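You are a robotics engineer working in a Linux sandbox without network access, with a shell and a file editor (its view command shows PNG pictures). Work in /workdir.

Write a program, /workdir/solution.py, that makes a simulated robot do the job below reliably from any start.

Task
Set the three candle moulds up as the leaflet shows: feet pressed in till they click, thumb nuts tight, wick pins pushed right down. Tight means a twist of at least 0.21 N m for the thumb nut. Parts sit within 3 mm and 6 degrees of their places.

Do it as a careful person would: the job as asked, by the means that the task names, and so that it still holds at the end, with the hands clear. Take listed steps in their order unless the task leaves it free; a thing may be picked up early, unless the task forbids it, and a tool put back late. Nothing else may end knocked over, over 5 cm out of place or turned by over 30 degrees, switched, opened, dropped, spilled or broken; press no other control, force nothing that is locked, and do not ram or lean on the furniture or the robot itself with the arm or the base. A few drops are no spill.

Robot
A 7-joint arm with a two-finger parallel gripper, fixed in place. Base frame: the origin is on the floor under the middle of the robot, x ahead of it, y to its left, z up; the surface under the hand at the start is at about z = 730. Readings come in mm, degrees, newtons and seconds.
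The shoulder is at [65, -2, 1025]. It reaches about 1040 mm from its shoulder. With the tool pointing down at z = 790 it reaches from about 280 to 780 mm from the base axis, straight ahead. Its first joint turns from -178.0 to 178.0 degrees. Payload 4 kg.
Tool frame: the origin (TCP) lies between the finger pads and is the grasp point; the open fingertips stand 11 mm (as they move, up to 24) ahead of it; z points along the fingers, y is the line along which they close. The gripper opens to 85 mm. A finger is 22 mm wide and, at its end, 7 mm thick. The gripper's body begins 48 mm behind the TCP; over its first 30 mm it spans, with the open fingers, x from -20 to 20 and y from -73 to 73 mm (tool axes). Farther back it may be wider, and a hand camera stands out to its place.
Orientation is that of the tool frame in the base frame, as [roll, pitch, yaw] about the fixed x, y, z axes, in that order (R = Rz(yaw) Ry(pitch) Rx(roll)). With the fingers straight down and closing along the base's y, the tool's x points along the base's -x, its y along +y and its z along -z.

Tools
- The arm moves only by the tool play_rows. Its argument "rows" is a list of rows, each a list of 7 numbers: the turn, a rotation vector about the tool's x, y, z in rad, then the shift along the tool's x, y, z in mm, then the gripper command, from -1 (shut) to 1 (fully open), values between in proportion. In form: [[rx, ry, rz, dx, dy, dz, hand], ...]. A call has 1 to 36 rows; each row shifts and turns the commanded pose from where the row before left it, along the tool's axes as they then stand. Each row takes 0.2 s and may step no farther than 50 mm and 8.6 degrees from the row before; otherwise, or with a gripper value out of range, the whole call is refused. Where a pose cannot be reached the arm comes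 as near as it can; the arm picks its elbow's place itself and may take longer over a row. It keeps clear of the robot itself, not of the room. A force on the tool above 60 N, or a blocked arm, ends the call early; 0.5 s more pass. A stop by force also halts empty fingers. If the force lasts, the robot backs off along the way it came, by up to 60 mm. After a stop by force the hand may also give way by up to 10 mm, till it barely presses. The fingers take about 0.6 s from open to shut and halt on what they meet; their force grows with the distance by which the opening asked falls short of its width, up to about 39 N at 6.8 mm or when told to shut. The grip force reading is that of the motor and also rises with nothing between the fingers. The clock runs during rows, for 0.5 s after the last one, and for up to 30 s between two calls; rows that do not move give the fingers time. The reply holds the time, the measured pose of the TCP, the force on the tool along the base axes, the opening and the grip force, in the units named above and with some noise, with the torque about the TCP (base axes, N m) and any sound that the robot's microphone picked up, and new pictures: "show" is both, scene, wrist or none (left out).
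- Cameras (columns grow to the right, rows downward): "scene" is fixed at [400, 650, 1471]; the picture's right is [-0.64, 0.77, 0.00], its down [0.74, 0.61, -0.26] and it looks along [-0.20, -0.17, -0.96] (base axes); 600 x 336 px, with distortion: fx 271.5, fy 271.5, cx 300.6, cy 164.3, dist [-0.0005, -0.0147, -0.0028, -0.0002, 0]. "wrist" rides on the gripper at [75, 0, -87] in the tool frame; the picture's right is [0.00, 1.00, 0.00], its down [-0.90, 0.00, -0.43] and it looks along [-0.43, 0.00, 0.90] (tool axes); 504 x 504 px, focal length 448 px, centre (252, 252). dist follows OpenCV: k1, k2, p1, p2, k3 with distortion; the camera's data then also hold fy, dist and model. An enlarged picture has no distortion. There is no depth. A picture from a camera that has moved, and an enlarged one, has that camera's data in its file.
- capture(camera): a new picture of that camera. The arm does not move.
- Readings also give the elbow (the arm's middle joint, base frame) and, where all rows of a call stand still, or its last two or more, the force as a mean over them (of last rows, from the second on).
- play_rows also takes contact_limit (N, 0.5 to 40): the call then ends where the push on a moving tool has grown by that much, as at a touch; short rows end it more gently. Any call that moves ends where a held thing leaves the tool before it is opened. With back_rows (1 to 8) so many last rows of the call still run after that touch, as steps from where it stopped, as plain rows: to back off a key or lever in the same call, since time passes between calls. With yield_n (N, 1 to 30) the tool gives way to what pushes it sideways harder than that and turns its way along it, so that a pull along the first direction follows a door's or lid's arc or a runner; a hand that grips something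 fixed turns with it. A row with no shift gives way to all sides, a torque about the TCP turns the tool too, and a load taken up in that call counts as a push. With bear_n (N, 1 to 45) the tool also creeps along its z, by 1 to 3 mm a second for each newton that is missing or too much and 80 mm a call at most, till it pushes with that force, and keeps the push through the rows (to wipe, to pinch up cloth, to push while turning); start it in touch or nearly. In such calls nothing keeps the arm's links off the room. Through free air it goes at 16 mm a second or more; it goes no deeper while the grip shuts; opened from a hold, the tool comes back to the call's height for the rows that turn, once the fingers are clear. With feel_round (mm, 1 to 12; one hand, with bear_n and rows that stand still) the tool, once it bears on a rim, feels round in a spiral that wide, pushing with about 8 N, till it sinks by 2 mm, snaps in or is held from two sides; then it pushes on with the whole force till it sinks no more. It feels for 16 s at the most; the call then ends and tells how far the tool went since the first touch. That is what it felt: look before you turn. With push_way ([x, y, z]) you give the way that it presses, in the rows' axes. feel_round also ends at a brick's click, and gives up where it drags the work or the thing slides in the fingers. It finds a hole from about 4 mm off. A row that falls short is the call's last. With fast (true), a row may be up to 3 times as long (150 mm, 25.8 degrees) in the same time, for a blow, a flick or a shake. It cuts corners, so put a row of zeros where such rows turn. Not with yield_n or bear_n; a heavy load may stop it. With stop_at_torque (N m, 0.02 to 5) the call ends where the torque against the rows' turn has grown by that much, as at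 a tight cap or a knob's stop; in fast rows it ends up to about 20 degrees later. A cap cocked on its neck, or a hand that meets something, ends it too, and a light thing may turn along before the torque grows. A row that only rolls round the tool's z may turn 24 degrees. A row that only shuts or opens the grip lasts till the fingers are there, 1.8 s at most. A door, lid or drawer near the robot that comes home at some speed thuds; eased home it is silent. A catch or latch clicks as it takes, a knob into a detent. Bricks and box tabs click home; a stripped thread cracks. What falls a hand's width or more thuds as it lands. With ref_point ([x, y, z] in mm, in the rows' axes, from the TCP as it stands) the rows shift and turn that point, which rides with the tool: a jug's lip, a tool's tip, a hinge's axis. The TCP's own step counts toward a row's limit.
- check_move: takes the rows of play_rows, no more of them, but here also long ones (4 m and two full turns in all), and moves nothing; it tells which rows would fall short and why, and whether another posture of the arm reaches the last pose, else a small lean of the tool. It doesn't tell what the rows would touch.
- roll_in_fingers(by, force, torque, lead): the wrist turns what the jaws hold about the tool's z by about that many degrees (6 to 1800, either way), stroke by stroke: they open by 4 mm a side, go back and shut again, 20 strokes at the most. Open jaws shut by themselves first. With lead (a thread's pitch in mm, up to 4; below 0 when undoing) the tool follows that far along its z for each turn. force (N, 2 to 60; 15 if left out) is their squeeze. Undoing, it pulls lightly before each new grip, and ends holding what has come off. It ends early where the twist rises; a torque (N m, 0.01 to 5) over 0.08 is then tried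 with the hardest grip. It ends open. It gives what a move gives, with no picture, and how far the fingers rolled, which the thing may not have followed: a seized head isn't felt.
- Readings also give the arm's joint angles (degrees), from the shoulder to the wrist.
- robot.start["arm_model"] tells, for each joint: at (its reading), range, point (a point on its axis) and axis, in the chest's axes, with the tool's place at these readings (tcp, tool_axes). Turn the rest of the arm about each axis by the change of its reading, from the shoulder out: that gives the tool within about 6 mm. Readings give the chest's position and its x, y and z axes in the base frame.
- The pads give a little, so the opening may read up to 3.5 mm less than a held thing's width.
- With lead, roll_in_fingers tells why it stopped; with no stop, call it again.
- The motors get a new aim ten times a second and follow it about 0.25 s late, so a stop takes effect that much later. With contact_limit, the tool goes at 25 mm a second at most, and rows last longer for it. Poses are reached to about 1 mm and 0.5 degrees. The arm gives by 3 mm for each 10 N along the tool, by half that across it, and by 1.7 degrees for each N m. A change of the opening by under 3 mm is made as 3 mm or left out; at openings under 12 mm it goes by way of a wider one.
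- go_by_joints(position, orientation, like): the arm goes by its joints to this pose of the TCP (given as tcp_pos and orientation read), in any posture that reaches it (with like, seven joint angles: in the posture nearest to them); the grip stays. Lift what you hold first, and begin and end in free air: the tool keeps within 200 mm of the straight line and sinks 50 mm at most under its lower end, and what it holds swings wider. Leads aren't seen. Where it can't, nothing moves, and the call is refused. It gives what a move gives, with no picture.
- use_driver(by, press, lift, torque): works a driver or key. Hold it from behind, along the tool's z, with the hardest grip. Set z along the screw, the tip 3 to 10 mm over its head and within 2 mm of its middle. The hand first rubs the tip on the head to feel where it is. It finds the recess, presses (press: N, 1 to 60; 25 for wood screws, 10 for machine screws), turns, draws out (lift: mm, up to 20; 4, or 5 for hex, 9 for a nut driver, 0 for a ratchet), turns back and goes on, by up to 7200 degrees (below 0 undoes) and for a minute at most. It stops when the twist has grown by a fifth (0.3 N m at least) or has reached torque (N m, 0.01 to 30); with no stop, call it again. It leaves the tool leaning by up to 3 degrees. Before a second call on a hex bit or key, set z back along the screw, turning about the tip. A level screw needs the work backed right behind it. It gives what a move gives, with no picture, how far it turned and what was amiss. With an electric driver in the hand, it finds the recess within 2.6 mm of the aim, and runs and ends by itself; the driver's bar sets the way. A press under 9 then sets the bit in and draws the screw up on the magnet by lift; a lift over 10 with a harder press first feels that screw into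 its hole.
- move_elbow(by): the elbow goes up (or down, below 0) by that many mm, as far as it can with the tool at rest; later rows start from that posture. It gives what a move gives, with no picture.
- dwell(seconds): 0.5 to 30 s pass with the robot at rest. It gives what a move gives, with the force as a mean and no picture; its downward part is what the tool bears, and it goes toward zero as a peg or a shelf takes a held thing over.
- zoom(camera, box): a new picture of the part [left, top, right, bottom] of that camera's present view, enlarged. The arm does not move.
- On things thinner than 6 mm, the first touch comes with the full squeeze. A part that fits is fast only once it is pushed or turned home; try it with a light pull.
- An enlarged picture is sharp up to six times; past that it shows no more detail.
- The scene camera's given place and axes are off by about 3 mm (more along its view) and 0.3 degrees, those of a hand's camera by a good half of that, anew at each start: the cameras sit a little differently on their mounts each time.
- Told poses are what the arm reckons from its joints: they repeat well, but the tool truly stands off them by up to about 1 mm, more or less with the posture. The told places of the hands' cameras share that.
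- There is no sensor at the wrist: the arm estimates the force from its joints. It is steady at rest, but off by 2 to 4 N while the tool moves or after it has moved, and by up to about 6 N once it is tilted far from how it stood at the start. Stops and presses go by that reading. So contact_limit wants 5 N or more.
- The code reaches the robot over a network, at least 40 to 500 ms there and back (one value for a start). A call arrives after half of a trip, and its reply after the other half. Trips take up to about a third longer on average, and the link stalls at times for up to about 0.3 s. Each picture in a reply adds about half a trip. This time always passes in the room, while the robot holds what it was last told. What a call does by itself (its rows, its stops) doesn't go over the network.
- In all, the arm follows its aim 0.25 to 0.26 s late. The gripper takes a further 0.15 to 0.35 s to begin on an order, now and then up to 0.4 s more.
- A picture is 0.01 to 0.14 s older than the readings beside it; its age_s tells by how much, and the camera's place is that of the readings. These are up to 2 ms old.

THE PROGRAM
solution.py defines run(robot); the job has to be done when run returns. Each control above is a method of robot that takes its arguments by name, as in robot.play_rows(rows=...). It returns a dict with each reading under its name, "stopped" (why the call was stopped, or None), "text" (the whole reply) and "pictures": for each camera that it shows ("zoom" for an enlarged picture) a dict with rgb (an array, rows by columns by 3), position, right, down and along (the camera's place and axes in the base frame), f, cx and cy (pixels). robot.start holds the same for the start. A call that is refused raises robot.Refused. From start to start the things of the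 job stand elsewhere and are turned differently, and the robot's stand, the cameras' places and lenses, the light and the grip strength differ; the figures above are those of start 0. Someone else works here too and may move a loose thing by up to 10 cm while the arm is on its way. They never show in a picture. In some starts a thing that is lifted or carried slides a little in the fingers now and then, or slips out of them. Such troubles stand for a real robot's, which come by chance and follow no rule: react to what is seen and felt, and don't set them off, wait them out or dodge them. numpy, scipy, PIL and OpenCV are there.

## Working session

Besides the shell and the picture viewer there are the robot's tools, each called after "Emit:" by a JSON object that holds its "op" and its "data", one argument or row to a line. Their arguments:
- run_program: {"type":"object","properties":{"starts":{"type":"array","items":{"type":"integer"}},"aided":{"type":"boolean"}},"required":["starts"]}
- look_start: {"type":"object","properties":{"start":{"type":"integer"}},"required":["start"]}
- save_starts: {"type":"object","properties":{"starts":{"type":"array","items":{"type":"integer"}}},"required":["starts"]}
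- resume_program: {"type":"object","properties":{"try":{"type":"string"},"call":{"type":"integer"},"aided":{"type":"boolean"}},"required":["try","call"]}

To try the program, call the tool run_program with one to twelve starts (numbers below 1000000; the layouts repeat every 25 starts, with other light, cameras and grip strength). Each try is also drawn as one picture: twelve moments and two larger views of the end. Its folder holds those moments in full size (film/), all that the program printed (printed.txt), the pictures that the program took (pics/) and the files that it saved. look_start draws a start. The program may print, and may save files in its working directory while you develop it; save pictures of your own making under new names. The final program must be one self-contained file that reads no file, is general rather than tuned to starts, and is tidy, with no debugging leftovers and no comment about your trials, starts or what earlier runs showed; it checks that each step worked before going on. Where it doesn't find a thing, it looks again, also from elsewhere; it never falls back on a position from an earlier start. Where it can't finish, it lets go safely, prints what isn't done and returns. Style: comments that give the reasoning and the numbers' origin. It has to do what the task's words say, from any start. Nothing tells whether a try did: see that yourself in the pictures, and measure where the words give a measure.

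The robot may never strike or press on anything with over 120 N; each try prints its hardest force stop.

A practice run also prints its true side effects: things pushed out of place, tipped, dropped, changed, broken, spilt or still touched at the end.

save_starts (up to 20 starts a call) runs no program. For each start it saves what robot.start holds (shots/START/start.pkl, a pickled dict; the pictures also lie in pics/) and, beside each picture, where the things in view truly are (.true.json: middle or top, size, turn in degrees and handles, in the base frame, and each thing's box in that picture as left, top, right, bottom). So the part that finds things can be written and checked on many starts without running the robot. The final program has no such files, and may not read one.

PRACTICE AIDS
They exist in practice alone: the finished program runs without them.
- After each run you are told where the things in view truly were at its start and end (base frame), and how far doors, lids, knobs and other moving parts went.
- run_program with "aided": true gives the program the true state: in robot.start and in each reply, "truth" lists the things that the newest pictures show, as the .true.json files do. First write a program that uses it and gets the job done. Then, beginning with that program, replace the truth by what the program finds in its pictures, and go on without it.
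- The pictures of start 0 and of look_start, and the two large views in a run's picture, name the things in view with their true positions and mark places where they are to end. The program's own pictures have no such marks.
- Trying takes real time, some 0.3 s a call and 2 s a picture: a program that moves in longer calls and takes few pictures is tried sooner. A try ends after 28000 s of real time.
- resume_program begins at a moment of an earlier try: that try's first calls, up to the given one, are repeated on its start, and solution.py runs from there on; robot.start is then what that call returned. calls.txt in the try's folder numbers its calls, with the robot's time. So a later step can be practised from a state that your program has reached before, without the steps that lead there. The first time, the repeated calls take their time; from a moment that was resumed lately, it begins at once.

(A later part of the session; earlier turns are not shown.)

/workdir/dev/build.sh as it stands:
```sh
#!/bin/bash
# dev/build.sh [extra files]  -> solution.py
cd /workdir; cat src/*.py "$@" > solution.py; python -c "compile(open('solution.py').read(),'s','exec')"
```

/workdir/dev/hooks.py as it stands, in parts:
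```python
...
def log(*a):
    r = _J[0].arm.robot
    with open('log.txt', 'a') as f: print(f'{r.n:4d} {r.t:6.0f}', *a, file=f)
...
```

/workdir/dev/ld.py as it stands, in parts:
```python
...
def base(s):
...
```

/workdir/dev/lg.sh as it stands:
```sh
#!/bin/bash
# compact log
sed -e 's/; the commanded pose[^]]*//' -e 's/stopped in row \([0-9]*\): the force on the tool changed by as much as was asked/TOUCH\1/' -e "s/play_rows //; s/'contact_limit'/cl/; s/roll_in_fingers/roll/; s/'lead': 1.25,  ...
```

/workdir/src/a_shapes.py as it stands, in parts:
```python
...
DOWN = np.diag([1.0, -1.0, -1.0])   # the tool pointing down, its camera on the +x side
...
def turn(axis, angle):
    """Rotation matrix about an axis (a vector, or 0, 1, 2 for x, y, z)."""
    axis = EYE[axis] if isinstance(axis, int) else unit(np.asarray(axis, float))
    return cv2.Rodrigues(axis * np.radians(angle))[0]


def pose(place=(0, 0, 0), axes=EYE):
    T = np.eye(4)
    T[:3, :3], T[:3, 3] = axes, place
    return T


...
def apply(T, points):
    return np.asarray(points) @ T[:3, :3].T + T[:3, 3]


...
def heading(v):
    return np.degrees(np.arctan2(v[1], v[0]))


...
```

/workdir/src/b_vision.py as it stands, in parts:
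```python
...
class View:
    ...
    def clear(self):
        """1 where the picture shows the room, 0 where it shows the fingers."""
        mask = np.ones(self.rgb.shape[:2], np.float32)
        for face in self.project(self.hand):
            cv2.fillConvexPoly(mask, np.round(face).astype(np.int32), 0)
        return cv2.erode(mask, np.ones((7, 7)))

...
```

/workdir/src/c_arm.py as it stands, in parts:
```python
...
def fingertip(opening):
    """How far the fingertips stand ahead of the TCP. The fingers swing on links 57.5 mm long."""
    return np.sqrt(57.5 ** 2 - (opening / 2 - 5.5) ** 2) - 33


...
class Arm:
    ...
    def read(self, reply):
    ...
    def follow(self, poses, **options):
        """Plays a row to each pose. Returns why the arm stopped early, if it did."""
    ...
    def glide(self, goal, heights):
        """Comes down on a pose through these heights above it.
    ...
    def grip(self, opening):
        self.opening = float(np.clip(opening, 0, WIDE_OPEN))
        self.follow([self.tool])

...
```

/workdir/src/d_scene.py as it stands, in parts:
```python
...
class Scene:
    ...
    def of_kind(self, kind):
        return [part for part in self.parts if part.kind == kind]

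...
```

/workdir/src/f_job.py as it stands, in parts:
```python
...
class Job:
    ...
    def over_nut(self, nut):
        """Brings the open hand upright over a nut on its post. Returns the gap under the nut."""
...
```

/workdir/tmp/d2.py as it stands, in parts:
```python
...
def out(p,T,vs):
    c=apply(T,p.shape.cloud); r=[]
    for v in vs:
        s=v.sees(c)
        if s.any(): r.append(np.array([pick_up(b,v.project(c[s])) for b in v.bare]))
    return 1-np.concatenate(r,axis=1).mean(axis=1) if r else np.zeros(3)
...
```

```bash
cd /workdir; for f in $(grep -l "pop" runs/0[12]*/log.txt); do echo $f; grep -E "heard" $f | awk '/pop/{p=1} p' | sed -E 's/\[[0-9., -]*\] F \[[^]]*\]//' | cut -c1-170; done
```

```text
runs/026_start18/log.txt
 415   1045      * roll_in_fingers {'lead': 1.25, 'by': 450, 'torque': 0.2}  w 29.2 ['heard: pop', 'fingers rolled: 107.0', 'strokes: 3', 'stopped: it has come off its th
 416   1046      * play_rows {}  w 40.3 ['heard: snap']
runs/027_start100/log.txt
 462   1131      * roll_in_fingers {'lead': 1.25, 'by': 450, 'torque': 0.35}  w 44.5 ['heard: pop', 'fingers rolled: 1.0', 'strokes: 2', 'stopped: the twist at the wrist 
 475   1149      * play_rows {}  w 14.8 ['heard: snap']
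 476   1151      * play_rows {}  w 14.8 ['heard: pop']
 533   1248      * play_rows {'contact_limit': 12}  w 0.0 ['heard: snap', "stopped in row 9: the force on the tool changed by as much as was asked; the commanded pose now
 534   1249      * play_rows {}  w 0.0 ['heard: pop']
runs/027_start108/log.txt
 416    994      * roll_in_fingers {'lead': 1.25, 'by': 450, 'torque': 0.35}  w 29.7 ['heard: pop', 'fingers rolled: 27.0', 'strokes: 1', 'stopped: it has come off its th
 417    996      * play_rows {}  w 39.6 ['heard: snap']
runs/027_start115/log.txt
 152    322      * play_rows {}  w 52.7 ['heard: pop']
 173    358      * play_rows {'contact_limit': 25}  w 19.9 ['heard: snap', "stopped in row 9: the force on the tool changed by as much as was asked; the commanded pose no
 195    407      * play_rows {}  w 52.7 ['heard: pop']
 216    443      * play_rows {'contact_limit': 25}  w 23.9 ['heard: snap', "stopped in row 9: the force on the tool changed by as much as was asked; the commanded pose no
 238    493      * play_rows {}  w 52.7 ['heard: pop']
 259    529      * play_rows {'contact_limit': 25}  w 23.9 ['heard: snap', "stopped in row 10: the force on the tool changed by as much as was asked; the commanded pose n
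 281    578      * play_rows {}  w 53.1 ['heard: pop']
 302    614      * play_rows {'contact_limit': 25}  w 23.9 ['heard: snap', "stopped in row 9: the force on the tool changed by as much as was asked; the commanded pose no
runs/028_start115/log.txt
 355    834      * roll_in_fingers {'lead': 1.25, 'by': 750, 'torque': 0.08}  w 29.6 ['heard: pop', 'fingers rolled: 393.0', 'strokes: 4', 'stopped: it has come off its t
 356    836      * play_rows {}  w 38.9 ['heard: snap']
 375    900      * roll_in_fingers {'lead': 1.25, 'by': 750, 'torque': 0.08}  w 30.0 ['heard: pop', 'fingers rolled: 17.0', 'strokes: 1', 'stopped: it has come off its th
runs/029_start121/log.txt
 454   1080      * roll_in_fingers {'lead': 1.25, 'by': 450, 'torque': 0.35}  w 28.8 ['heard: pop', 'fingers rolled: 93.0', 'strokes: 2', 'stopped: it has come off its th
 455   1081      * play_rows {}  w 39.2 ['heard: snap']
runs/029_start129/log.txt
 414   1021      * roll_in_fingers {'lead': 1.25, 'by': 450, 'torque': 0.12}  w 29.0 ['heard: pop', 'fingers rolled: 11.0', 'strokes: 2', 'stopped: it has come off its th
runs/029_start132/log.txt
 443   1064      * roll_in_fingers {'lead': 1.25, 'by': 450, 'torque': 0.35}  w 28.8 ['heard: pop', 'fingers rolled: 70.0', 'strokes: 2', 'stopped: it has come off its th
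 444   1065      * play_rows {}  w 39.2 ['heard: snap']
```

```bash
cd /workdir; cat dev/resume.py; ls runs/029_start129/ | grep state; sed -n '365,378p' runs/029_start129/calls.txt | cut -c1-200; for r in 028_start115 028_start124; do dev/lg.sh $r 170 | grep -B2 -A2 "come off" | grep -v glide | head -40; done
```

```text
"""python dev/resume.py runs/NNN_startS/state_CCCC_kind.pkl [extra.py] -> dev build that resumes from that state"""
import sys,base64,zlib,subprocess,glob
b=base64.b64encode(zlib.compress(open(glob.glob(sys.argv[1])[0],'rb').read())).decode()
open('/workdir/tmp/resume_snip.py','w').write(f'''
import base64, zlib
def _resume(j):
    st = pickle.loads(zlib.decompress(base64.b64decode("{b}"))); sc = j.scene; a = j.arm
    for k in ('plate','board','grey','table_tint','clutter'): setattr(sc, k, st[k])
    sc.holder = sc.board @ pose(HOLDER_PLACE)
    for p, (T, pl), d in zip(sc.parts, st['parts'], st['done']): p.T, p.placed, p.done = T, pl, d
    sc.mark(sc.parts[0], sc.parts[0].placed); j.tight = st['tight']
    a.mount, a.offset, a.opening = st['mount'], st['offset'], st['opening']; a.tool = a.told @ a.offset; a.stopped = None
    a.robot.n = st['n']
Job.take_stock = _resume
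''')
subprocess.run(['/workdir/dev/build.sh','dev/hooks.py','tmp/resume_snip.py']+sys.argv[2:])
state_0031_foot.pkl
state_0080_foot.pkl
state_0129_foot.pkl
state_0162_tube.pkl
state_0185_tube.pkl
state_0208_tube.pkl
state_0231_bridge.pkl
state_0254_nut.pkl
state_0310_nut.pkl
state_0367_nut.pkl
365 896.4 s play_rows
366 901.6 s play_rows
367 902.0 s capture
368 903.5 s play_rows
369 904.5 s play_rows
370 906.5 s play_rows
371 906.9 s capture
372 908.4 s play_rows
373 909.5 s play_rows
374 910.4 s play_rows
375 911.4 s play_rows
376 932.5 s roll_in_fingers
377 933.8 s play_rows
378 935.3 s play_rows
 350 797 inspect 7.26 0.91 [0.1 0. 7.3] y-179.5 t0.2 v55
 355 834 * roll {by: 750, torque: 0.08} [550.9, 196.1, 899.1] F [-1.3, 0.9, -0.3] w 29.6 [heard: pop, fingers rolled: 393.0, strokes: 4, stopped: it has come off its thre
 356 836 * {} [550.9, 196.1, 899.1] F [-1.5, 1.1, -0.2] w 38.9 [heard: snap]
 360 842 plate [ 0.61 713. ] moved [0.1 0.1 0. ] v56
 360 842 inspect 6.03 0.92 [0.1 0.2 6. ] y177.5 t0.4 v57
 365 881 * roll {by: 750, torque: 0.08} [550.8, 195.0, 898.6] F [-1.3, -0.5, 0.7] w 29.2 [fingers rolled: 470.0, strokes: 4, stopped: it has come off its thread and is st
 370 890 plate [ 0.6 724. ] moved [ 0.1 0.2 -0. ] v58
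 370 890 inspect 4.45 0.91 [0.1 0.2 4.5] y-176.8 t0.4 v59
 375 900 * roll {by: 750, torque: 0.08} [551.3, 195.8, 897.3] F [-0.6, -0.1, 2.7] w 30.0 [heard: pop, fingers rolled: 17.0, strokes: 1, stopped: it has come off its threa
 380 906 inspect None 0.93 [-0.1 0.2 4.6] y-165.9 t0.7 v60
 380 906 !! TROUBLE Trouble(the thumb nut doesnt sit in its place) inspect:1593 < _inspect:1896 < over_nut:1665 < run_down:1682 < seat:1652 < finish:1758 < attend_to:1742
 356 848 inspect 5.26 0.93 [-0.2 0.3 5.3] y178.7 t0.4 v50
 361 861 * roll {by: 750, torque: 0.08} [499.9, 195.9, 898.5] F [1.2, 0.5, 1.6] w 29.3 [fingers rolled: 147.0, strokes: 2, stopped: it has come off its thread and is stil
 366 871 inspect 4.68 0.91 [-0. 0.2 4.7] y-178.9 t0.5 v51
 371 910 * roll {by: 750, torque: 0.08} [500.1, 196.0, 896.3] F [0.7, 1.8, 2.2] w 29.6 [fingers rolled: 454.0, strokes: 4, stopped: it has come off its thread and is stil
 376 918 inspect 3.2 0.9 [-0.1 0.4 3.2] y176.6 t0.6 v52
 381 927 * roll {by: np.float64(689.92), torque: 0.08} [499.9, 195.8, 895.8] F [1.4, 0.7, 1.7] w 29.3 [fingers rolled: 11.0, strokes: 1, stopped: it has come off its thre
 386 934 inspect None 0.94 [-0.1 0.3 3.2] y166.1 t0.3 v53
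 386 934 !! TROUBLE Trouble(the thumb nut doesnt sit in its place) inspect:1593 < _inspect:1896 < over_nut:1665 < run_down:1682 < seat:1652 < finish:1758 < attend_to:1742
```

```bash
cd /workdir; grep -E "^(349|35[0-6]|36[3-6]|37[3-6]) " runs/028_start115/arm.txt | cut -c1-230; cat > solution.py <<'EOF'
import numpy as np
def run(robot):
    def say(tag, r):
        print(tag, r['clock'], r['tcp_pos'], r['orientation'], 'F', r['wrist_force'], 'M', r['moment'], 'w', r['gripper_width'], r['grip_force'], r['joint angles'][:3], r.get('heard'), r['stopped'])
    say('start', robot.start)
    g = lambda w: w / 85 * 2 - 1
    for stroke in range(3):
        r = robot.play_rows(rows=[[0,0,0,0,0,0,g(26.5)]]+[[0,0,0,0,0,0,g(26.5)]]*2); say('grip', r)
        for k in range(6):
            r = robot.play_rows(rows=[[0,0,np.radians(22),0,0,1.25*22/360,g(26.5)]]+[[0,0,0,0,0,0,g(26.5)]]*2); say(f'turn{k}', r)
        r = robot.play_rows(rows=[[0,0,0,0,0,0,g(39)]]); say('open', r)
        r = robot.play_rows(rows=[[0,0,-np.radians(22),0,0,0,g(39)]]*6); say('back', r)
    r = robot.roll_in_fingers(by=750, torque=0.08, lead=1.25); print(r['text'])
EOF
```

```text
349 play_rows 15 796.7 [550.8, 196.2, 920.9] [179.8, -0.2, 21.5] [-1.4, 1.4, -0.3] [-0.1, -0.26, 0.03] 45.1 [22.3, 35.5, 1.0, 80.3, -0.4, 64.0, 0.2] None
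351 play_rows 1 798.9 [551.3, 196.2, 913.9] [-179.9, 0.4, 21.6] [-0.9, 1.2, 2.3] [-0.16, -0.22, 0.09] 45.1 [22.0, 36.4, 0.8, 80.0, -0.7, 64.0, 0.5] None
352 play_rows 1 800.0 [550.6, 195.7, 908.7] [-179.9, 0.4, 21.5] [-0.8, 0.8, 2.4] [-0.04, -0.01, 0.01] 45.1 [22.0, 36.6, 0.8, 80.7, -0.7, 63.1, 0.5] None
353 play_rows 1 801.1 [550.7, 195.7, 904.5] [-179.9, 0.4, 21.6] [-1.6, -0.2, 0.8] [0.01, -0.24, -0.07] 45.1 [22.0, 36.9, 0.8, 81.0, -0.7, 62.5, 0.5] None
354 play_rows 1 802.2 [550.8, 196.0, 900.0] [-179.9, 0.5, 21.5] [-0.5, 0.5, 1.0] [0.08, -0.08, 0.04] 45.1 [22.0, 37.3, 0.8, 81.2, -0.7, 62.0, 0.5] None
355 roll_in_fingers 0 834.5 [550.9, 196.1, 899.1] [179.4, 0.5, -11.1] [-1.3, 0.9, -0.3] [-0.2, -0.23, 0.09] 29.6 [25.2, 37.4, 6.0, 81.2, -3.8, 62.3, -29.7] it has come off its thread and is still held
356 play_rows 1 836.0 [550.9, 196.1, 899.1] [179.4, 0.5, -11.0] [-1.5, 1.1, -0.2] [-0.17, -0.22, 0.09] 38.9 [25.2, 37.4, 6.0, 81.2, -3.8, 62.3, -29.7] None
363 play_rows 1 846.1 [550.6, 195.7, 902.0] [179.9, 0.2, 21.4] [0.0, 1.9, 0.6] [-0.25, -0.04, 0.02] 44.7 [20.3, 37.0, -2.3, 81.5, 1.6, 61.7, -1.4] None
364 play_rows 1 847.2 [551.6, 196.5, 898.9] [179.9, 0.1, 21.4] [-0.9, 1.2, 1.8] [-0.16, -0.25, 0.0] 44.7 [20.3, 37.3, -2.3, 81.5, 1.6, 61.4, -1.5] None
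365 roll_in_fingers 0 881.0 [550.8, 195.0, 898.6] [179.7, 0.2, -88.2] [-1.3, -0.5, 0.7] [0.04, -0.26, -0.01] 29.2 [35.2, 38.2, 23.7, 82.4, -16.5, 63.0, -96.7] it has come off its thread and is still held
366 play_rows 1 882.3 [550.8, 195.0, 898.7] [179.7, 0.2, -88.2] [-1.5, 0.1, 0.6] [0.08, -0.23, 0.02] 39.3 [35.2, 38.2, 23.7, 82.4, -16.5, 63.0, -96.7] None
373 play_rows 1 894.2 [551.1, 196.0, 901.0] [179.9, -0.1, 21.6] [-1.3, 0.1, 1.4] [-0.05, -0.09, 0.06] 45.1 [19.6, 37.0, -3.6, 81.7, 2.6, 61.3, -2.1] None
374 play_rows 1 895.4 [551.1, 196.0, 896.8] [179.9, -0.1, 21.6] [-1.5, -0.1, 2.0] [0.07, -0.22, 0.04] 45.1 [19.6, 37.3, -3.6, 82.0, 2.7, 60.7, -2.1] None
375 roll_in_fingers 0 899.8 [551.3, 195.8, 897.3] [179.9, -0.1, 4.7] [-0.6, -0.1, 2.7] [0.04, -0.15, 0.08] 30.0 [22.1, 37.1, 0.7, 82.1, -0.4, 60.7, -16.7] it has come off its thread and is still held
376 play_rows 1 901.3 [551.3, 195.8, 897.3] [179.9, -0.1, 4.7] [-0.8, -0.2, 2.6] [0.15, -0.14, 0.12] 38.9 [22.1, 37.1, 0.7, 82.1, -0.4, 60.7, -16.6] None
```

Emit:
{"op": "resume_program", "data": {
  "try": "028_start115",
  "call": 354
}}

```text
start 115: the program ran to its end; ended at 853 s after 28 calls; force stops 0; side effects: mould nut is still touched; picture: runs/030_start115/film.png
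truly, at the start (base frame, mm): square mould tube middle [372.0, 194.0, 779.0], turned 81.0 degrees; wick pin middle [654.0, 380.0, 799.0], turned -90.0 degrees; round mould tube middle [446.0, 83.0, 779.0], turned -30.0 degrees; wick pin middle [654.0, 321.0, 799.0], turned -90.0 degrees; six-sided mould tube middle [557.0, 99.0, 779.0], turned -75.0 degrees; wick pin middle [654.0, 259.0, 799.0], turned -90.0 degrees; wick bridge middle [448.0, 320.0, 746.0], turned -90.0 degrees; square mould foot middle [491.0, 512.0, 753.0], turned 147.0 degrees; round mould foot middle [630.0, 545.0, 753.0], turned -90.0 degrees; six-sided mould foot middle [441.0, 599.0, 753.0], turned 121.0 degrees; thumb nut middle [384.0, 463.0, 747.0], turned -64.0 degrees; thumb nut middle [355.0, 269.0, 747.0], turned -146.0 degrees
truly, at the end (base frame, mm): square mould tube middle [550.0, 395.0, 808.0], turned 90.0 degrees; wick pin middle [654.0, 379.0, 799.0], turned -90.0 degrees; round mould tube middle [550.0, 320.0, 808.0], turned 61.0 degrees; wick pin middle [654.0, 321.0, 799.0], turned -90.0 degrees; six-sided mould tube middle [551.0, 245.0, 808.0], turned -30.0 degrees; wick pin middle [654.0, 259.0, 799.0], turned -90.0 degrees; wick bridge middle [550.0, 320.0, 857.0], turned -90.0 degrees; square mould foot middle [550.0, 395.0, 765.0], turned 90.0 degrees; round mould foot middle [550.0, 320.0, 765.0], turned -34.0 degrees; six-sided mould foot middle [550.0, 245.0, 765.0], turned -90.0 degrees; thumb nut middle [550.0, 444.0, 869.0], turned -168.0 degrees; thumb nut middle [550.0, 196.0, 876.0], turned -101.0 degrees; mould base plate middle [550.0, 320.0, 809.0], turned -90.0 degrees; candle mould board middle [520.0, 320.0, 754.0], turned -90.0 degrees; candle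 tin lid middle [780.0, 60.0, 737.0], turned -90.0 degrees; candle mould leaflet middle [814.0, 369.0, 863.0], turned -89.0 degrees
ne None
turn2 824.8 [551.3, 195.9, 899.4] [179.9, 0.2, -44.6] F [-1.9, 0.7, 1.6] M [-0.08, -0.32, 0.03] w 28.8 17.7 [45.2, 41.7, 42.2] None None
turn3 826.5 [551.3, 196.0, 899.4] [179.8, 0.0, -66.3] F [-1.7, 0.6, 0.3] M [0.15, -0.25, 0.0] w 28.8 17.9 [52.5, 47.2, 58.6] None None
turn4 828.0 [551.3, 196.0, 899.3] [179.8, -0.1, -88.4] F [-2.0, 1.2, 0.4] M [-0.01, -0.23, -0.09] w 28.8 17.8 [57.4, 54.9, 74.2] None None
turn5 829.7 [551.3, 195.9, 899.3] [179.7, -0.1, -110.3] F [-0.4, 1.0, 1.0] M [0.05, -0.13, 0.12] w 28.8 18.1 [59.1, 62.3, 86.4] None None
open 831.3 [551.3, 195.9, 899.3] [179.7, -0.1, -110.3] F [-0.3, 0.6, 1.0] M [0.07, -0.04, 0.11] w 39.7 0.0 [59.1, 62.3, 86.4] None None
back 833.8 [551.8, 196.1, 899.4] [180.0, 0.3, 21.8] F [-0.5, 3.0, 0.1] M [-0.21, 0.02, 0.09] w 39.7 0.0 [14.3, 38.1, -12.5] None None
grip 835.5 [551.4, 196.2, 899.3] [-179.9, 0.3, 21.6] F [-1.7, 2.6, -0.2] M [-0.31, -0.11, 0.02] w 30.0 18.6 [14.3, 38.1, -12.4] None None
turn0 837.1 [551.4, 196.0, 899.1] [-179.8, 0.1, -0.4] F [-0.2, 0.8, 0.3] M [0.04, -0.04, 0.04] w 30.0 18.6 [24.3, 37.0, 4.9] None None
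turn1 838.7 [551.3, 195.6, 899.0] [-179.9, 0.1, -22.5] F [-2.1, 0.2, 0.5] M [-0.02, -0.21, 0.02] w 30.0 18.6 [34.5, 38.0, 22.2] None None
turn2 840.2 [551.2, 195.5, 898.9] [-179.9, 0.1, -44.7] F [0.8, -1.7, 0.7] M [-0.02, -0.09, 0.1] w 30.0 19.4 [44.0, 41.0, 39.7] None None
turn3 841.8 [551.1, 195.5, 898.9] [179.9, 0.3, -66.3] F [-0.1, -3.6, 0.2] M [0.11, -0.15, 0.02] w 30.0 18.8 [51.6, 46.4, 56.6] None None
turn4 843.3 [551.0, 195.8, 898.9] [179.9, 0.1, -88.5] F [0.7, -1.2, 2.3] M [0.06, 0.06, -0.07] w 30.0 18.7 [56.9, 53.8, 72.3] None None
turn5 844.9 [551.1, 196.0, 898.8] [179.7, 0.0, -110.4] F [-1.3, -0.8, 3.1] M [0.09, -0.17, 0.12] w 29.6 18.8 [59.1, 62.2, 86.2] None None
open 846.4 [551.1, 196.4, 898.3] [179.6, 0.0, -110.4] F [-1.7, 1.2, 0.4] M [-0.1, -0.19, 0.08] w 39.3 0.0 [59.1, 62.3, 86.1] None None
back 849.0 [551.2, 196.2, 899.0] [179.9, 0.1, 21.5] F [-0.7, -0.1, 1.2] M [0.13, -0.18, 0.01] w 39.3 0.1 [14.6, 38.0, -12.3] None None
clock: 852.8
tcp_pos: [551.1, 195.9, 898.8]
orientation: [180.0, 0.1, 10.3]
wrist_force: [-0.9, 2.0, -0.1]
moment: [-0.26, -0.21, 0.04]
gripper_width: 29.6
grip_force: 39.7
joint angles: [16.2, 37.7, -9.2, 81.4, 6.4, 61.5, -16.3]
elbow: [308.0, 65.9, 1358.1]
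chest position: [0.0, 0.1, 1024.8]
chest axes: [[1.0, 0.0, 0.0], [0.0, 1.0, 0.0], [0.0, 0.0, 1.0]]
fingers rolled: 11.0
strokes: 1
stopped: it has come off its thread and is still held
```

```bash
cd /workdir; dev/lg.sh 028_start115 150 | sed -n '/== thumb nut/,$p' | grep -v glide | head -24; cat > tmp/x1.py <<'EOF'

def _exp(j):
    arm = j.arm; rb = arm.robot
    def mz():
        r = rb.dwell(seconds=0.5); arm.read(r); return r['moment'][2]
    one, other = j.scene.of_kind('nut')[::-1]
    for k in range(8):
        for nut in (one, other):
            gap = j.over_nut(nut); y0 = heading(nut.T[:3, 0])
            middle = apply(j.scene.plate @ nut.place, [0, 0, 0]); middle[2] = nut.T[2, 3] + 6.5 + fingertip(nut.width)
            arm.glide(pose(middle, turn(2, heading(arm.tool[:3, 0])) @ DOWN), (14, 9, 4, 0))
            m0 = mz(); arm.grip(0); M = [m0, mz()]; W = [arm.width]
            n = 10 if k == 0 else 3
            for i in range(n):
                T = arm.tool
                arm.follow([T @ pose([0, 0, 1.25 * a / 360], turn(2, a)) for a in ((7.5, 15) if k == 0 else (5, 10))])
                M.append(mz()); W.append(arm.width)
            arm.grip(39); M.append(mz())
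            print(k, 'one  ' if nut is one else 'other', round(gap, 2), round(y0, 1), M, W[0], W[-1], arm.sounds); arm.sounds.clear()
    for nut in (one, other): print(j.over_nut(nut), heading(nut.T[:3, 0]))
    raise KeyboardInterrupt
Job.tighten = _exp
_run = run
def run(robot):
    try: _run(robot)
    except KeyboardInterrupt: pass
EOF
python dev/resume.py runs/029_start129/state_0367_nut.pkl tmp/x1.py
```

```text
 256 467 == thumb nut [384.6 463.2 739. ] y25.2 t0.0 real 340s
 256 467 grasp (0.0, 0.0, 0.0, 0.0, 0.0) direct lean 0
 259 473 gate thumb nut 0.65 moved [ 0.2 -0.3 0. ] tilt 0.0 v39
 265 483 took 28.8
 267 488 held [ 0.9 143. ] slid [ 0. 0.3 -0.9] 1.2 [v40]
 271 492 held [ 0.89 142. ] slid [ 0.2 0. -0.2] 0.6 [v41]
 276 499 * {cl: 6} [550.8, 444.6, 896.0] F [-0.6, 0.5, 0.8] w 28.8 [TOUCH7]
 279 502 inspect 8.03 0.68 [-0.7 -0.1 8. ] y-179.1 t1.0 v42
 283 510 inspect 7.91 0.88 [-0.6 0.3 7.9] y-179.8 t0.3 v43
 288 577 * roll {by: 750, torque: 0.08} [551.6, 444.4, 897.4] F [-0.6, 0.6, 0.4] w 44.7 [fingers rolled: 750.0, strokes: 6]
 293 584 inspect 5.51 0.9 [-0.7 0.3 5.5] y-179.8 t0.4 v44
 298 650 * roll {by: 750, torque: 0.08} [550.9, 444.0, 895.7] F [-0.3, 0.5, 0.2] w 44.7 [fingers rolled: 750.0, strokes: 6]
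 303 657 inspect 2.98 0.9 [-0.6 0.2 3. ] y-179.0 t0.3 v45
 308 712 * roll {by: np.float64(628.41), torque: 0.08} [550.7, 443.8, 893.0] F [-0.7, 0.4, 0.3] w 44.7 [fingers rolled: 628.0, strokes: 5]
 313 720 inspect 1.51 0.79 [-1. 0.4 1.5] y-177.6 t0.7 v46
 318 746 * roll {by: np.float64(203.2), torque: 0.08} [550.5, 444.1, 893.0] F [-0.9, 1.1, 0.3] w 44.7 [fingers rolled: 203.0, strokes: 3]
 323 752 inspect 0.66 0.84 [-0.7 0.5 0.7] y-169.5 t0.2 v47
 323 752 == thumb nut [355.1 269.4 739. ] y2.5 t0.0 real 513s
 323 752 grasp (0.0, 0.0, 0.0, 0.0, 0.0) direct lean 0
 326 759 gate thumb nut 0.71 moved [ 0.5 -0.9 0. ] tilt 0.0 v48
 332 769 took 28.8
 334 774 held [ 0.87 143. ] slid [ 0.3 0.2 -1.1] 1.0 [v49]
 334 774 plate [ 0.58 379. ] moved [0.5 0.4 0.3] v50
 338 778 held [ 0.92 143. ] slid [-0. 0. 0.1] 0.6 [v51]
```

Emit:
{"op": "resume_program", "data": {
  "try": "029_start129",
  "call": 367
}}

```text
start 129: the program ran to its end; ended at 1340 s after 323 calls; force stops 0; side effects: none; picture: runs/031_start129/film.png
truly, at the start (base frame, mm): square mould tube middle [602.0, 177.0, 777.0], turned -138.0 degrees; wick pin middle [554.0, 480.0, 799.0], turned -90.0 degrees; round mould tube middle [318.0, 160.0, 779.0], turned 14.0 degrees; wick pin middle [554.0, 421.0, 799.0], turned -90.0 degrees; six-sided mould tube middle [263.0, 280.0, 779.0], turned -61.0 degrees; wick pin middle [554.0, 359.0, 799.0], turned -90.0 degrees; wick bridge middle [348.0, 420.0, 746.0], turned -90.0 degrees; square mould foot middle [474.0, 622.0, 753.0], turned 53.0 degrees; round mould foot middle [565.0, 688.0, 753.0], turned 7.0 degrees; six-sided mould foot middle [342.0, 640.0, 753.0], turned 149.0 degrees; thumb nut middle [253.0, 517.0, 747.0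], turned 70.0 degrees; thumb nut middle [253.0, 350.0, 747.0], turned 130.0 degrees; leaf cloth middle [584.0, -12.0, 751.0], its own corners [[485.0, 0.0, 740.0], [573.0, 21.0, 731.0], [739.0, 51.0, 740.0], [584.0, -122.0, 732.0]], 28% lying open; candle tin lid middle [680.0, 160.0, 737.0], turned -90.0 degrees; mould base plate middle [450.0, 420.0, 809.0], turned -90.0 degrees; candle mould board middle [420.0, 420.0, 754.0], turned -90.0 degrees
truly, at the end (base frame, mm): square mould tube middle [452.0, 493.0, 808.0], turned -1.0 degrees; wick pin middle [555.0, 478.0, 799.0], turned -90.0 degrees; round mould tube middle [452.0, 418.0, 808.0], turned 96.0 degrees; wick pin middle [555.0, 420.0, 799.0], turned -90.0 degrees; six-sided mould tube middle [452.0, 343.0, 808.0], turned 30.0 degrees; wick pin middle [555.0, 358.0, 799.0], turned -90.0 degrees; wick bridge middle [452.0, 418.0, 855.0], turned -90.0 degrees; square mould foot middle [452.0, 493.0, 765.0], turned 179.0 degrees; round mould foot middle [452.0, 418.0, 765.0], turned 51.0 degrees; six-sided mould foot middle [451.0, 343.0, 765.0], turned -90.0 degrees; thumb nut middle [452.0, 542.0, 870.0], turned 111.0 degrees; thumb nut middle [451.0, 294.0, 870.0], turned 168.0 degrees; mould base plate middle [452.0, 418.0, 809.0], turned -90.0 degrees; candle mould board middle [421.0, 419.0, 754.0], turned -90.0 degrees; candle mould leaflet middle [759.0, 488.0, 863.0], turned -86.0 degrees; folded yellow t-shirt middle [631.0, 855.0, 761.0], turned -89.0 degrees
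0 one   0.78 93.5 [0.13, 0.12, 0.03, -0.04, -0.1, -0.03, -0.06, -0.06, -0.05, 0.0, -0.05, -0.04, -0.07] 29.0 29.0 []
0 other 1.32 110.8 [0.03, 0.02, 0.01, -0.04, -0.07, -0.09, -0.03, 0.09, 0.0, -0.03, -0.03, -0.02, -0.09] 29.0 29.0 []
1 one   0.52 94.9 [0.12, 0.06, -0.03, 0.0, 0.14, 0.13] 29.0 29.0 []
1 other 0.33 112.0 [0.04, 0.01, 0.04, 0.04, -0.01, -0.02] 29.0 29.0 []
2 one   0.35 95.3 [0.08, 0.01, 0.15, -0.1, -0.02, -0.1] 29.0 29.0 []
2 other 0.36 112.3 [0.02, 0.0, 0.09, 0.09, 0.04, -0.05] 29.0 29.0 []
3 one   0.45 95.5 [0.04, -0.08, 0.13, 0.17, 0.19, 0.04] 28.7 28.7 []
3 other 0.44 112.8 [0.04, 0.02, -0.02, 0.01, 0.14, 0.02] 29.0 29.0 []
4 one   0.46 96.4 [0.05, 0.06, 0.32, 0.47, 0.18, 0.05] 28.7 30.1 []
4 other 0.38 112.9 [0.08, 0.1, 0.26, 0.18, 0.24, 0.07] 28.7 29.0 []
5 one   0.31 105.6 [0.11, 0.18, 0.03, 0.24, 0.34, 0.0] 30.1 30.1 []
5 other 0.51 116.2 [-0.05, -0.09, 0.21, 0.23, 0.35, -0.05] 29.0 29.0 []
6 one   0.24 108.6 [0.01, -0.11, -0.06, 0.35, -0.06, -0.01] 30.1 30.1 []
6 other 0.48 117.2 [0.05, 0.18, 0.27, 0.24, 0.33, 0.09] 29.0 29.7 []
7 one   0.24 108.1 [-0.05, 0.08, 0.1, 0.18, 0.46, 0.07] 30.1 30.1 []
7 other 0.39 118.4 [0.05, 0.23, 0.36, 0.26, -0.07, -0.08] 29.7 29.0 []
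0.30947803056631074 107.7692658608962
0.5688267280471564 111.60269250753201
```

```bash
cd /workdir; cat > tmp/g1.py <<'EOF'
import re,glob,numpy as np
np.set_printoptions(precision=2,suppress=True,linewidth=200)
D=[];R=[]
for f in sorted(glob.glob('runs/02[6-9]*/log.txt')):
    L=open(f).read().split('\n'); nuts=[];cur=None
    for l in L:
        if '== ' in l:
            cur=None
            if 'thumb nut' in l and len(nuts)<2: cur=dict(a=0,g=[]); nuts.append(cur)
        if cur is None: continue
        m=re.search(r'inspect ([-\d.]+)',l)
        if m: cur['g'].append(float(m[1])+cur['a']/360*1.25)
        m=re.search(r'rolled: ([-\d.]+)',l)
        if m: cur['a']+=float(m[1])
        if 'TROUBLE' in l and cur['a']==0: cur['g']=[]
    if len(nuts)==2 and all(len(n['g'])>3 for n in nuts):
        h=[np.mean(n['g'][1:]) for n in nuts]; D.append(h); R+=[x-np.mean(n['g'][1:]) for n in nuts for x in n['g'][1:]]
        print(f[5:17],*[np.array(n['g']) for n in nuts],round(h[0]-h[1],2))
D=np.array(D); print(D.mean(0),D.std(0),np.std(D[:,0]-D[:,1]),np.std(R))
EOF
python tmp/g1.py
```

```text
026_start1/l [6.73 7.31 7.52 7.69 8.11 8.23] [7.81 7.3  7.34 7.27 7.2 ] 0.5
026_start18/ [7.4  7.35 7.4  7.32 7.34] [8.36 6.82 6.66 6.54 6.64] 0.69
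026_start2/l [6.98 7.41 7.6  7.76 7.99] [8.17 7.37 7.02 7.27 7.31] 0.45
026_start20/ [6.64 7.04 7.08 7.02 6.94] [7.27 7.68 7.8  7.94 7.81] -0.79
026_start22/ [6.36 7.18 7.25 7.28 7.35] [7.67 7.48 7.43 7.47 7.43] -0.19
027_start100 [7.57 7.64 7.45 7.75 7.79] [7.67 7.59 7.34 7.25 7.53] 0.23
027_start103 [6.69 7.21 7.46 7.79 8.1 ] [6.75 6.89 6.84 6.89 6.87] 0.77
027_start104 [7.17 7.76 7.28 7.41 7.29] [6.54 6.54 6.94 7.22 7.02] 0.5
027_start105 [6.47 7.11 7.08 7.33 7.29] [7.37 7.09 6.91 6.66 6.66] 0.37
027_start106 [6.12 6.79 6.87 7.04 6.97] [8.48 7.04 7.41 7.23 7.08] -0.27
027_start108 [6.73 7.26 7.6  7.42 7.13] [7.5  7.   7.04 6.88 7.52 7.25] 0.21
027_start109 [6.59 7.17 7.28 7.36 7.13] [7.56 6.68 6.72 6.55 6.82] 0.54
027_start113 [7.04 7.72 7.48 7.61 7.74] [8.03 7.   6.71 6.69 7.24 6.98] 0.72
028_start104 [8.   8.45 8.42 8.29 8.35] [7.69 7.69 7.76 7.67 7.72] 0.67
028_start107 [8.61 7.86 7.85 8.02 8.2 ] [7.29 8.   8.02 7.93 8.02] -0.01
028_start111 [8.45 7.88 7.92 7.87 7.85] [7.94 7.7  8.   7.64 7.83] 0.09
028_start112 [7.6  7.52 7.62 7.77 7.93] [6.94 7.54 7.69 7.85] 0.02
028_start115 [8.03 7.91 8.11 8.19 8.9  8.75] [7.42 7.26 7.39 7.45] 1.01
028_start116 [8.36 8.05 8.34 8.44 8.35] [7.77 7.14 7.02 7.   6.46] 1.39
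028_start117 [8.43 7.73 7.63 7.5  7.79] [7.82 7.53 7.35 7.48 7.59] 0.18
028_start121 [8.61 7.86 7.98 8.01 8.2 ] [7.86 7.9  7.96 7.98 7.96] 0.06
028_start123 [8.1  7.65 7.41 7.23 6.96] [7.51 7.47 7.49 7.56 7.76] -0.26
028_start124 [8.34 7.88 7.98 8.27 8.75 8.12] [7.96 7.94 7.86 7.79 7.89] 0.33
029_start110 [7.06 8.1  8.23 8.3  8.35] [7.75 7.75 7.7  7.8  7.84] 0.47
029_start116 [8.83 7.91 8.1  8.12 8.2 ] [7.88 7.61 7.57 7.48 7.49] 0.54
029_start117 [8.09 7.4  7.25 7.36 7.54] [7.16 7.36 7.47 7.36 7.44] -0.02
029_start119 [8.71 7.91 7.88 7.57 7.68] [7.76 7.69 7.75 7.76 7.85] -0.0
029_start121 [8.78 8.02 8.02 8.1  8.14] [7.89 7.85 7.91 7.92 7.99] 0.15
029_start123 [7.97 7.5  7.43 7.29 7.24] [7.31 7.23 7.45 7.57 7.71] -0.13
029_start124 [8.39 8.05 7.99 8.28 8.6 ] [7.82 7.87 7.84 7.97 7.85] 0.35
029_start129 [8.02 7.54 7.28 7.38 7.62] [7.24 7.35 7.56 7.68 7.74] -0.13
029_start132 [8.33 7.65 7.71 7.43 8.05 8.08] [7.38 7.52 7.37 7.45 7.28] 0.38
029_start136 [7.72 7.4  7.52 7.52 8.02 8.25] [7.69 7.69 7.84 7.79 8.05] -0.1
029_start137 [8.12 7.83 7.39 7.2  7.2 ] [7.63 7.22 7.1  7.22 6.95] 0.28
[7.69 7.43] [0.39 0.38] 0.4088746796472665 0.16398842038687614
```

```bash
cd /workdir; cat > tmp/g2.py <<'EOF'
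import re,glob,numpy as np
np.set_printoptions(precision=2,suppress=True,linewidth=200)
for f in sorted(glob.glob('runs/02[679]*/log.txt')):
    L=open(f).read().split('\n'); tot={};out=[];ys=[]
    for l in L:
        m=re.search(r"roll_in_fingers (\{.*?\}) \[([-\d.]+), ([-\d.]+).*rolled: ([-\d.]+)",l)
        if not m: continue
        y=float(m[3]); k=next((i for i,q in enumerate(ys) if abs(q-y)<30),None)
        if k is None: ys.append(y); k=len(ys)-1
        tot[k]=tot.get(k,0)+float(m[4])
        t=re.search(r"torque': ([\d.]+)",m[1]); t=t[1] if t else '-'
        if t!='0.08' or 'stopped' in l: out.append(f"{'AB'[k]}{tot[k]:.0f}{'*' if 'come off' in l else ''}{'P' if 'pop' in l else ''}({t[1:]})")
        elif len(out)<2 or True: base=dict(tot)
    if len(tot)==2: print(f[5:17],[int(base[k]) for k in (0,1)],' '.join(out[:10]))
EOF
python tmp/g2.py
```

```text
026_start1/l [2106, 1862] B2127(.05) B2057() A2171(.05) B2143(.2) A2182(.35) B2169*(.35) B2186(.35) A2199(.35)
026_start18/ [1877, 1651] B2101(.05) B2172(.05) B2102() A2153(.05) B2209*P(.2) B2210(.2) A2200(.35) B2211(.35) A2201(.35)
026_start2/l [2003, 1862] B2137(.05) B2067() A2167(.05) B2163(.2) A2184(.35) B2209*(.35) B2210(.35) A2211(.35)
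026_start22/ [1867, 1920] B2185(.05) B2115() A2173(.05) B2163(.2) A2233*(.35) A2260(.35) B2194(.35) A2261(.35)
027_start100 [2002, 1858] B2143(.05) B2073() A2169(.05) B2166(.12) A2171(.2) B2193*(.35) B2426(.35) A2187*(.35) A2204(.35) B2427(.35)
027_start103 [2013, 1752] B2169*(.05) B2190(.05) B2120() A2150(.05) B2168(.12) A2152(.2) B2227*(.35) B2228(.35) A2179(.35) B2259(.35)
027_start104 [1903, 1847] B2148(.05) B2078() A2165(.05) B2144(.12) A2166(.2) B2209*(.35) B2224(.35) A2183(.35) B2284(.35) A2184(.35)
027_start105 [1879, 1688] B2138(.05) B2185*(.05) B2197(.05) B2127() A2149(.05) B2175(.12) A2160(.2) B2235*(.35) B2271(.35) A2172*(.35)
027_start106 [1796, 1850] B2159(.05) B2089() A2159(.05) B2136(.12) A2187(.2) B2241*(.35) B2262(.35) A2197(.35) B2409(.35) A2198(.35)Traceback (most recent call last):
  File "/workdir/tmp/g2.py", line 14, in <module>
    if len(tot)==2: print(f[5:17],[int(base[k]) for k in (0,1)],' '.join(out[:10]))
                                       ~~~~^^^
KeyError: 1
```

```bash
cd /workdir; sed -i 's/int(base\[k\])/int(base.get(k,0))/' tmp/g2.py; python tmp/g2.py | tail -n +10 | cut -c1-190
```

```text
027_start107 [2009, 0] B380(.05) B580(.05) B1030(.05) B1480(.05) B1930(.05) B2380(.05) B2580(.05) B3030(.05) B3480(.05) B3930(.05)
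027_start108 [1906, 1936] B2149(.05) B2079() A2148(.05) B2150(.12) A2150(.2) B2177*P(.35) B2215(.35) A2177(.35) B2471(.35) A2178(.35)
027_start109 [1889, 1657] B2107(.05) B2167*(.05) B2195(.05) B2125() A2148(.05) B2198(.12) A2165*(.2) A2182(.2) B2257(.35) A2184(.35)
027_start113 [1962, 1852] B2144(.05) B2074() A2135(.05) B2144(.12) A2137(.2) B2170*(.35) B2439(.35) A2164(.35) B2497(.35) A2175(.35)
029_start110 [2160, 2016] B2125(.05) B2055() A2162(.05) B2128(.12) A2164(.2) B2318*(.35) B2694(.35) A2181(.35) B2695(.35) A2182(.35)
029_start116 [2108, 1922] B2135(.05) B2065() A2179*(.05) A2181(.05) B2160(.12) A2183(.2) B2372(.35) A2214(.35) B2374(.35) A2215(.35)
029_start117 [1890, 1890] B2171*(.05) B2173(.05) B2103() A2120(.05) B2131(.12) A2147(.2) B2158(.35) A2155(.35) B2169(.35) A2206(.35)
029_start119 [1949, 2004] B2140(.05) B2070() A2132(.05) B2118(.12) A2134(.2) B2215*(.35) B2217(.35) A2151(.35) B2218(.35) A2153(.35)
029_start121 [2103, 2049] B2148(.05) B2078() A2164(.05) B2149(.12) A2166(.2) B2242*P(.35) B2243(.35) A2183(.35) B2245(.35) A2243(.35)
029_start123 [1870, 1948] B2172*(.05) B2200(.05) B2130() A2131(.05) B2178(.12) A2158(.2) B2225*(.35) B2274(.35) A2169(.35) B2334(.35)
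029_start124 [2153, 2064] B2136(.05) B2066() A2155(.05) B2139(.12) A2166(.2) B2236*(.35) B2297(.35) A2188(.35) B2299(.35) A2189(.35)
029_start129 [1896, 1982] B2155(.05) B2085() A1914(.05) B2191*(.12) B2202*P(.12) B2203*(.12) B2204*(.05) B2204*(.05) B2204*(.05) B2204*(.05)
029_start132 [2089, 1915] B2155(.05) B2085() A2159(.05) B2133(.12) A2161(.2) B2203*P(.35) B2215(.35) A2188(.35) B2237(.35) A2190(.35)
029_start136 [2079, 2011] B2134(.05) B2064() A2170(.05) B2102(.12) A2172(.2) B2119(.35) A2193(.35) B2120(.35) A2195(.35)
029_start137 [1843, 1850] B2151(.05) B2081() A2155(.05) B2129(.12) A2202(.2) B2131(.35) A2218*(.35) A2239(.35) B2167(.35) A2241(.35)
```

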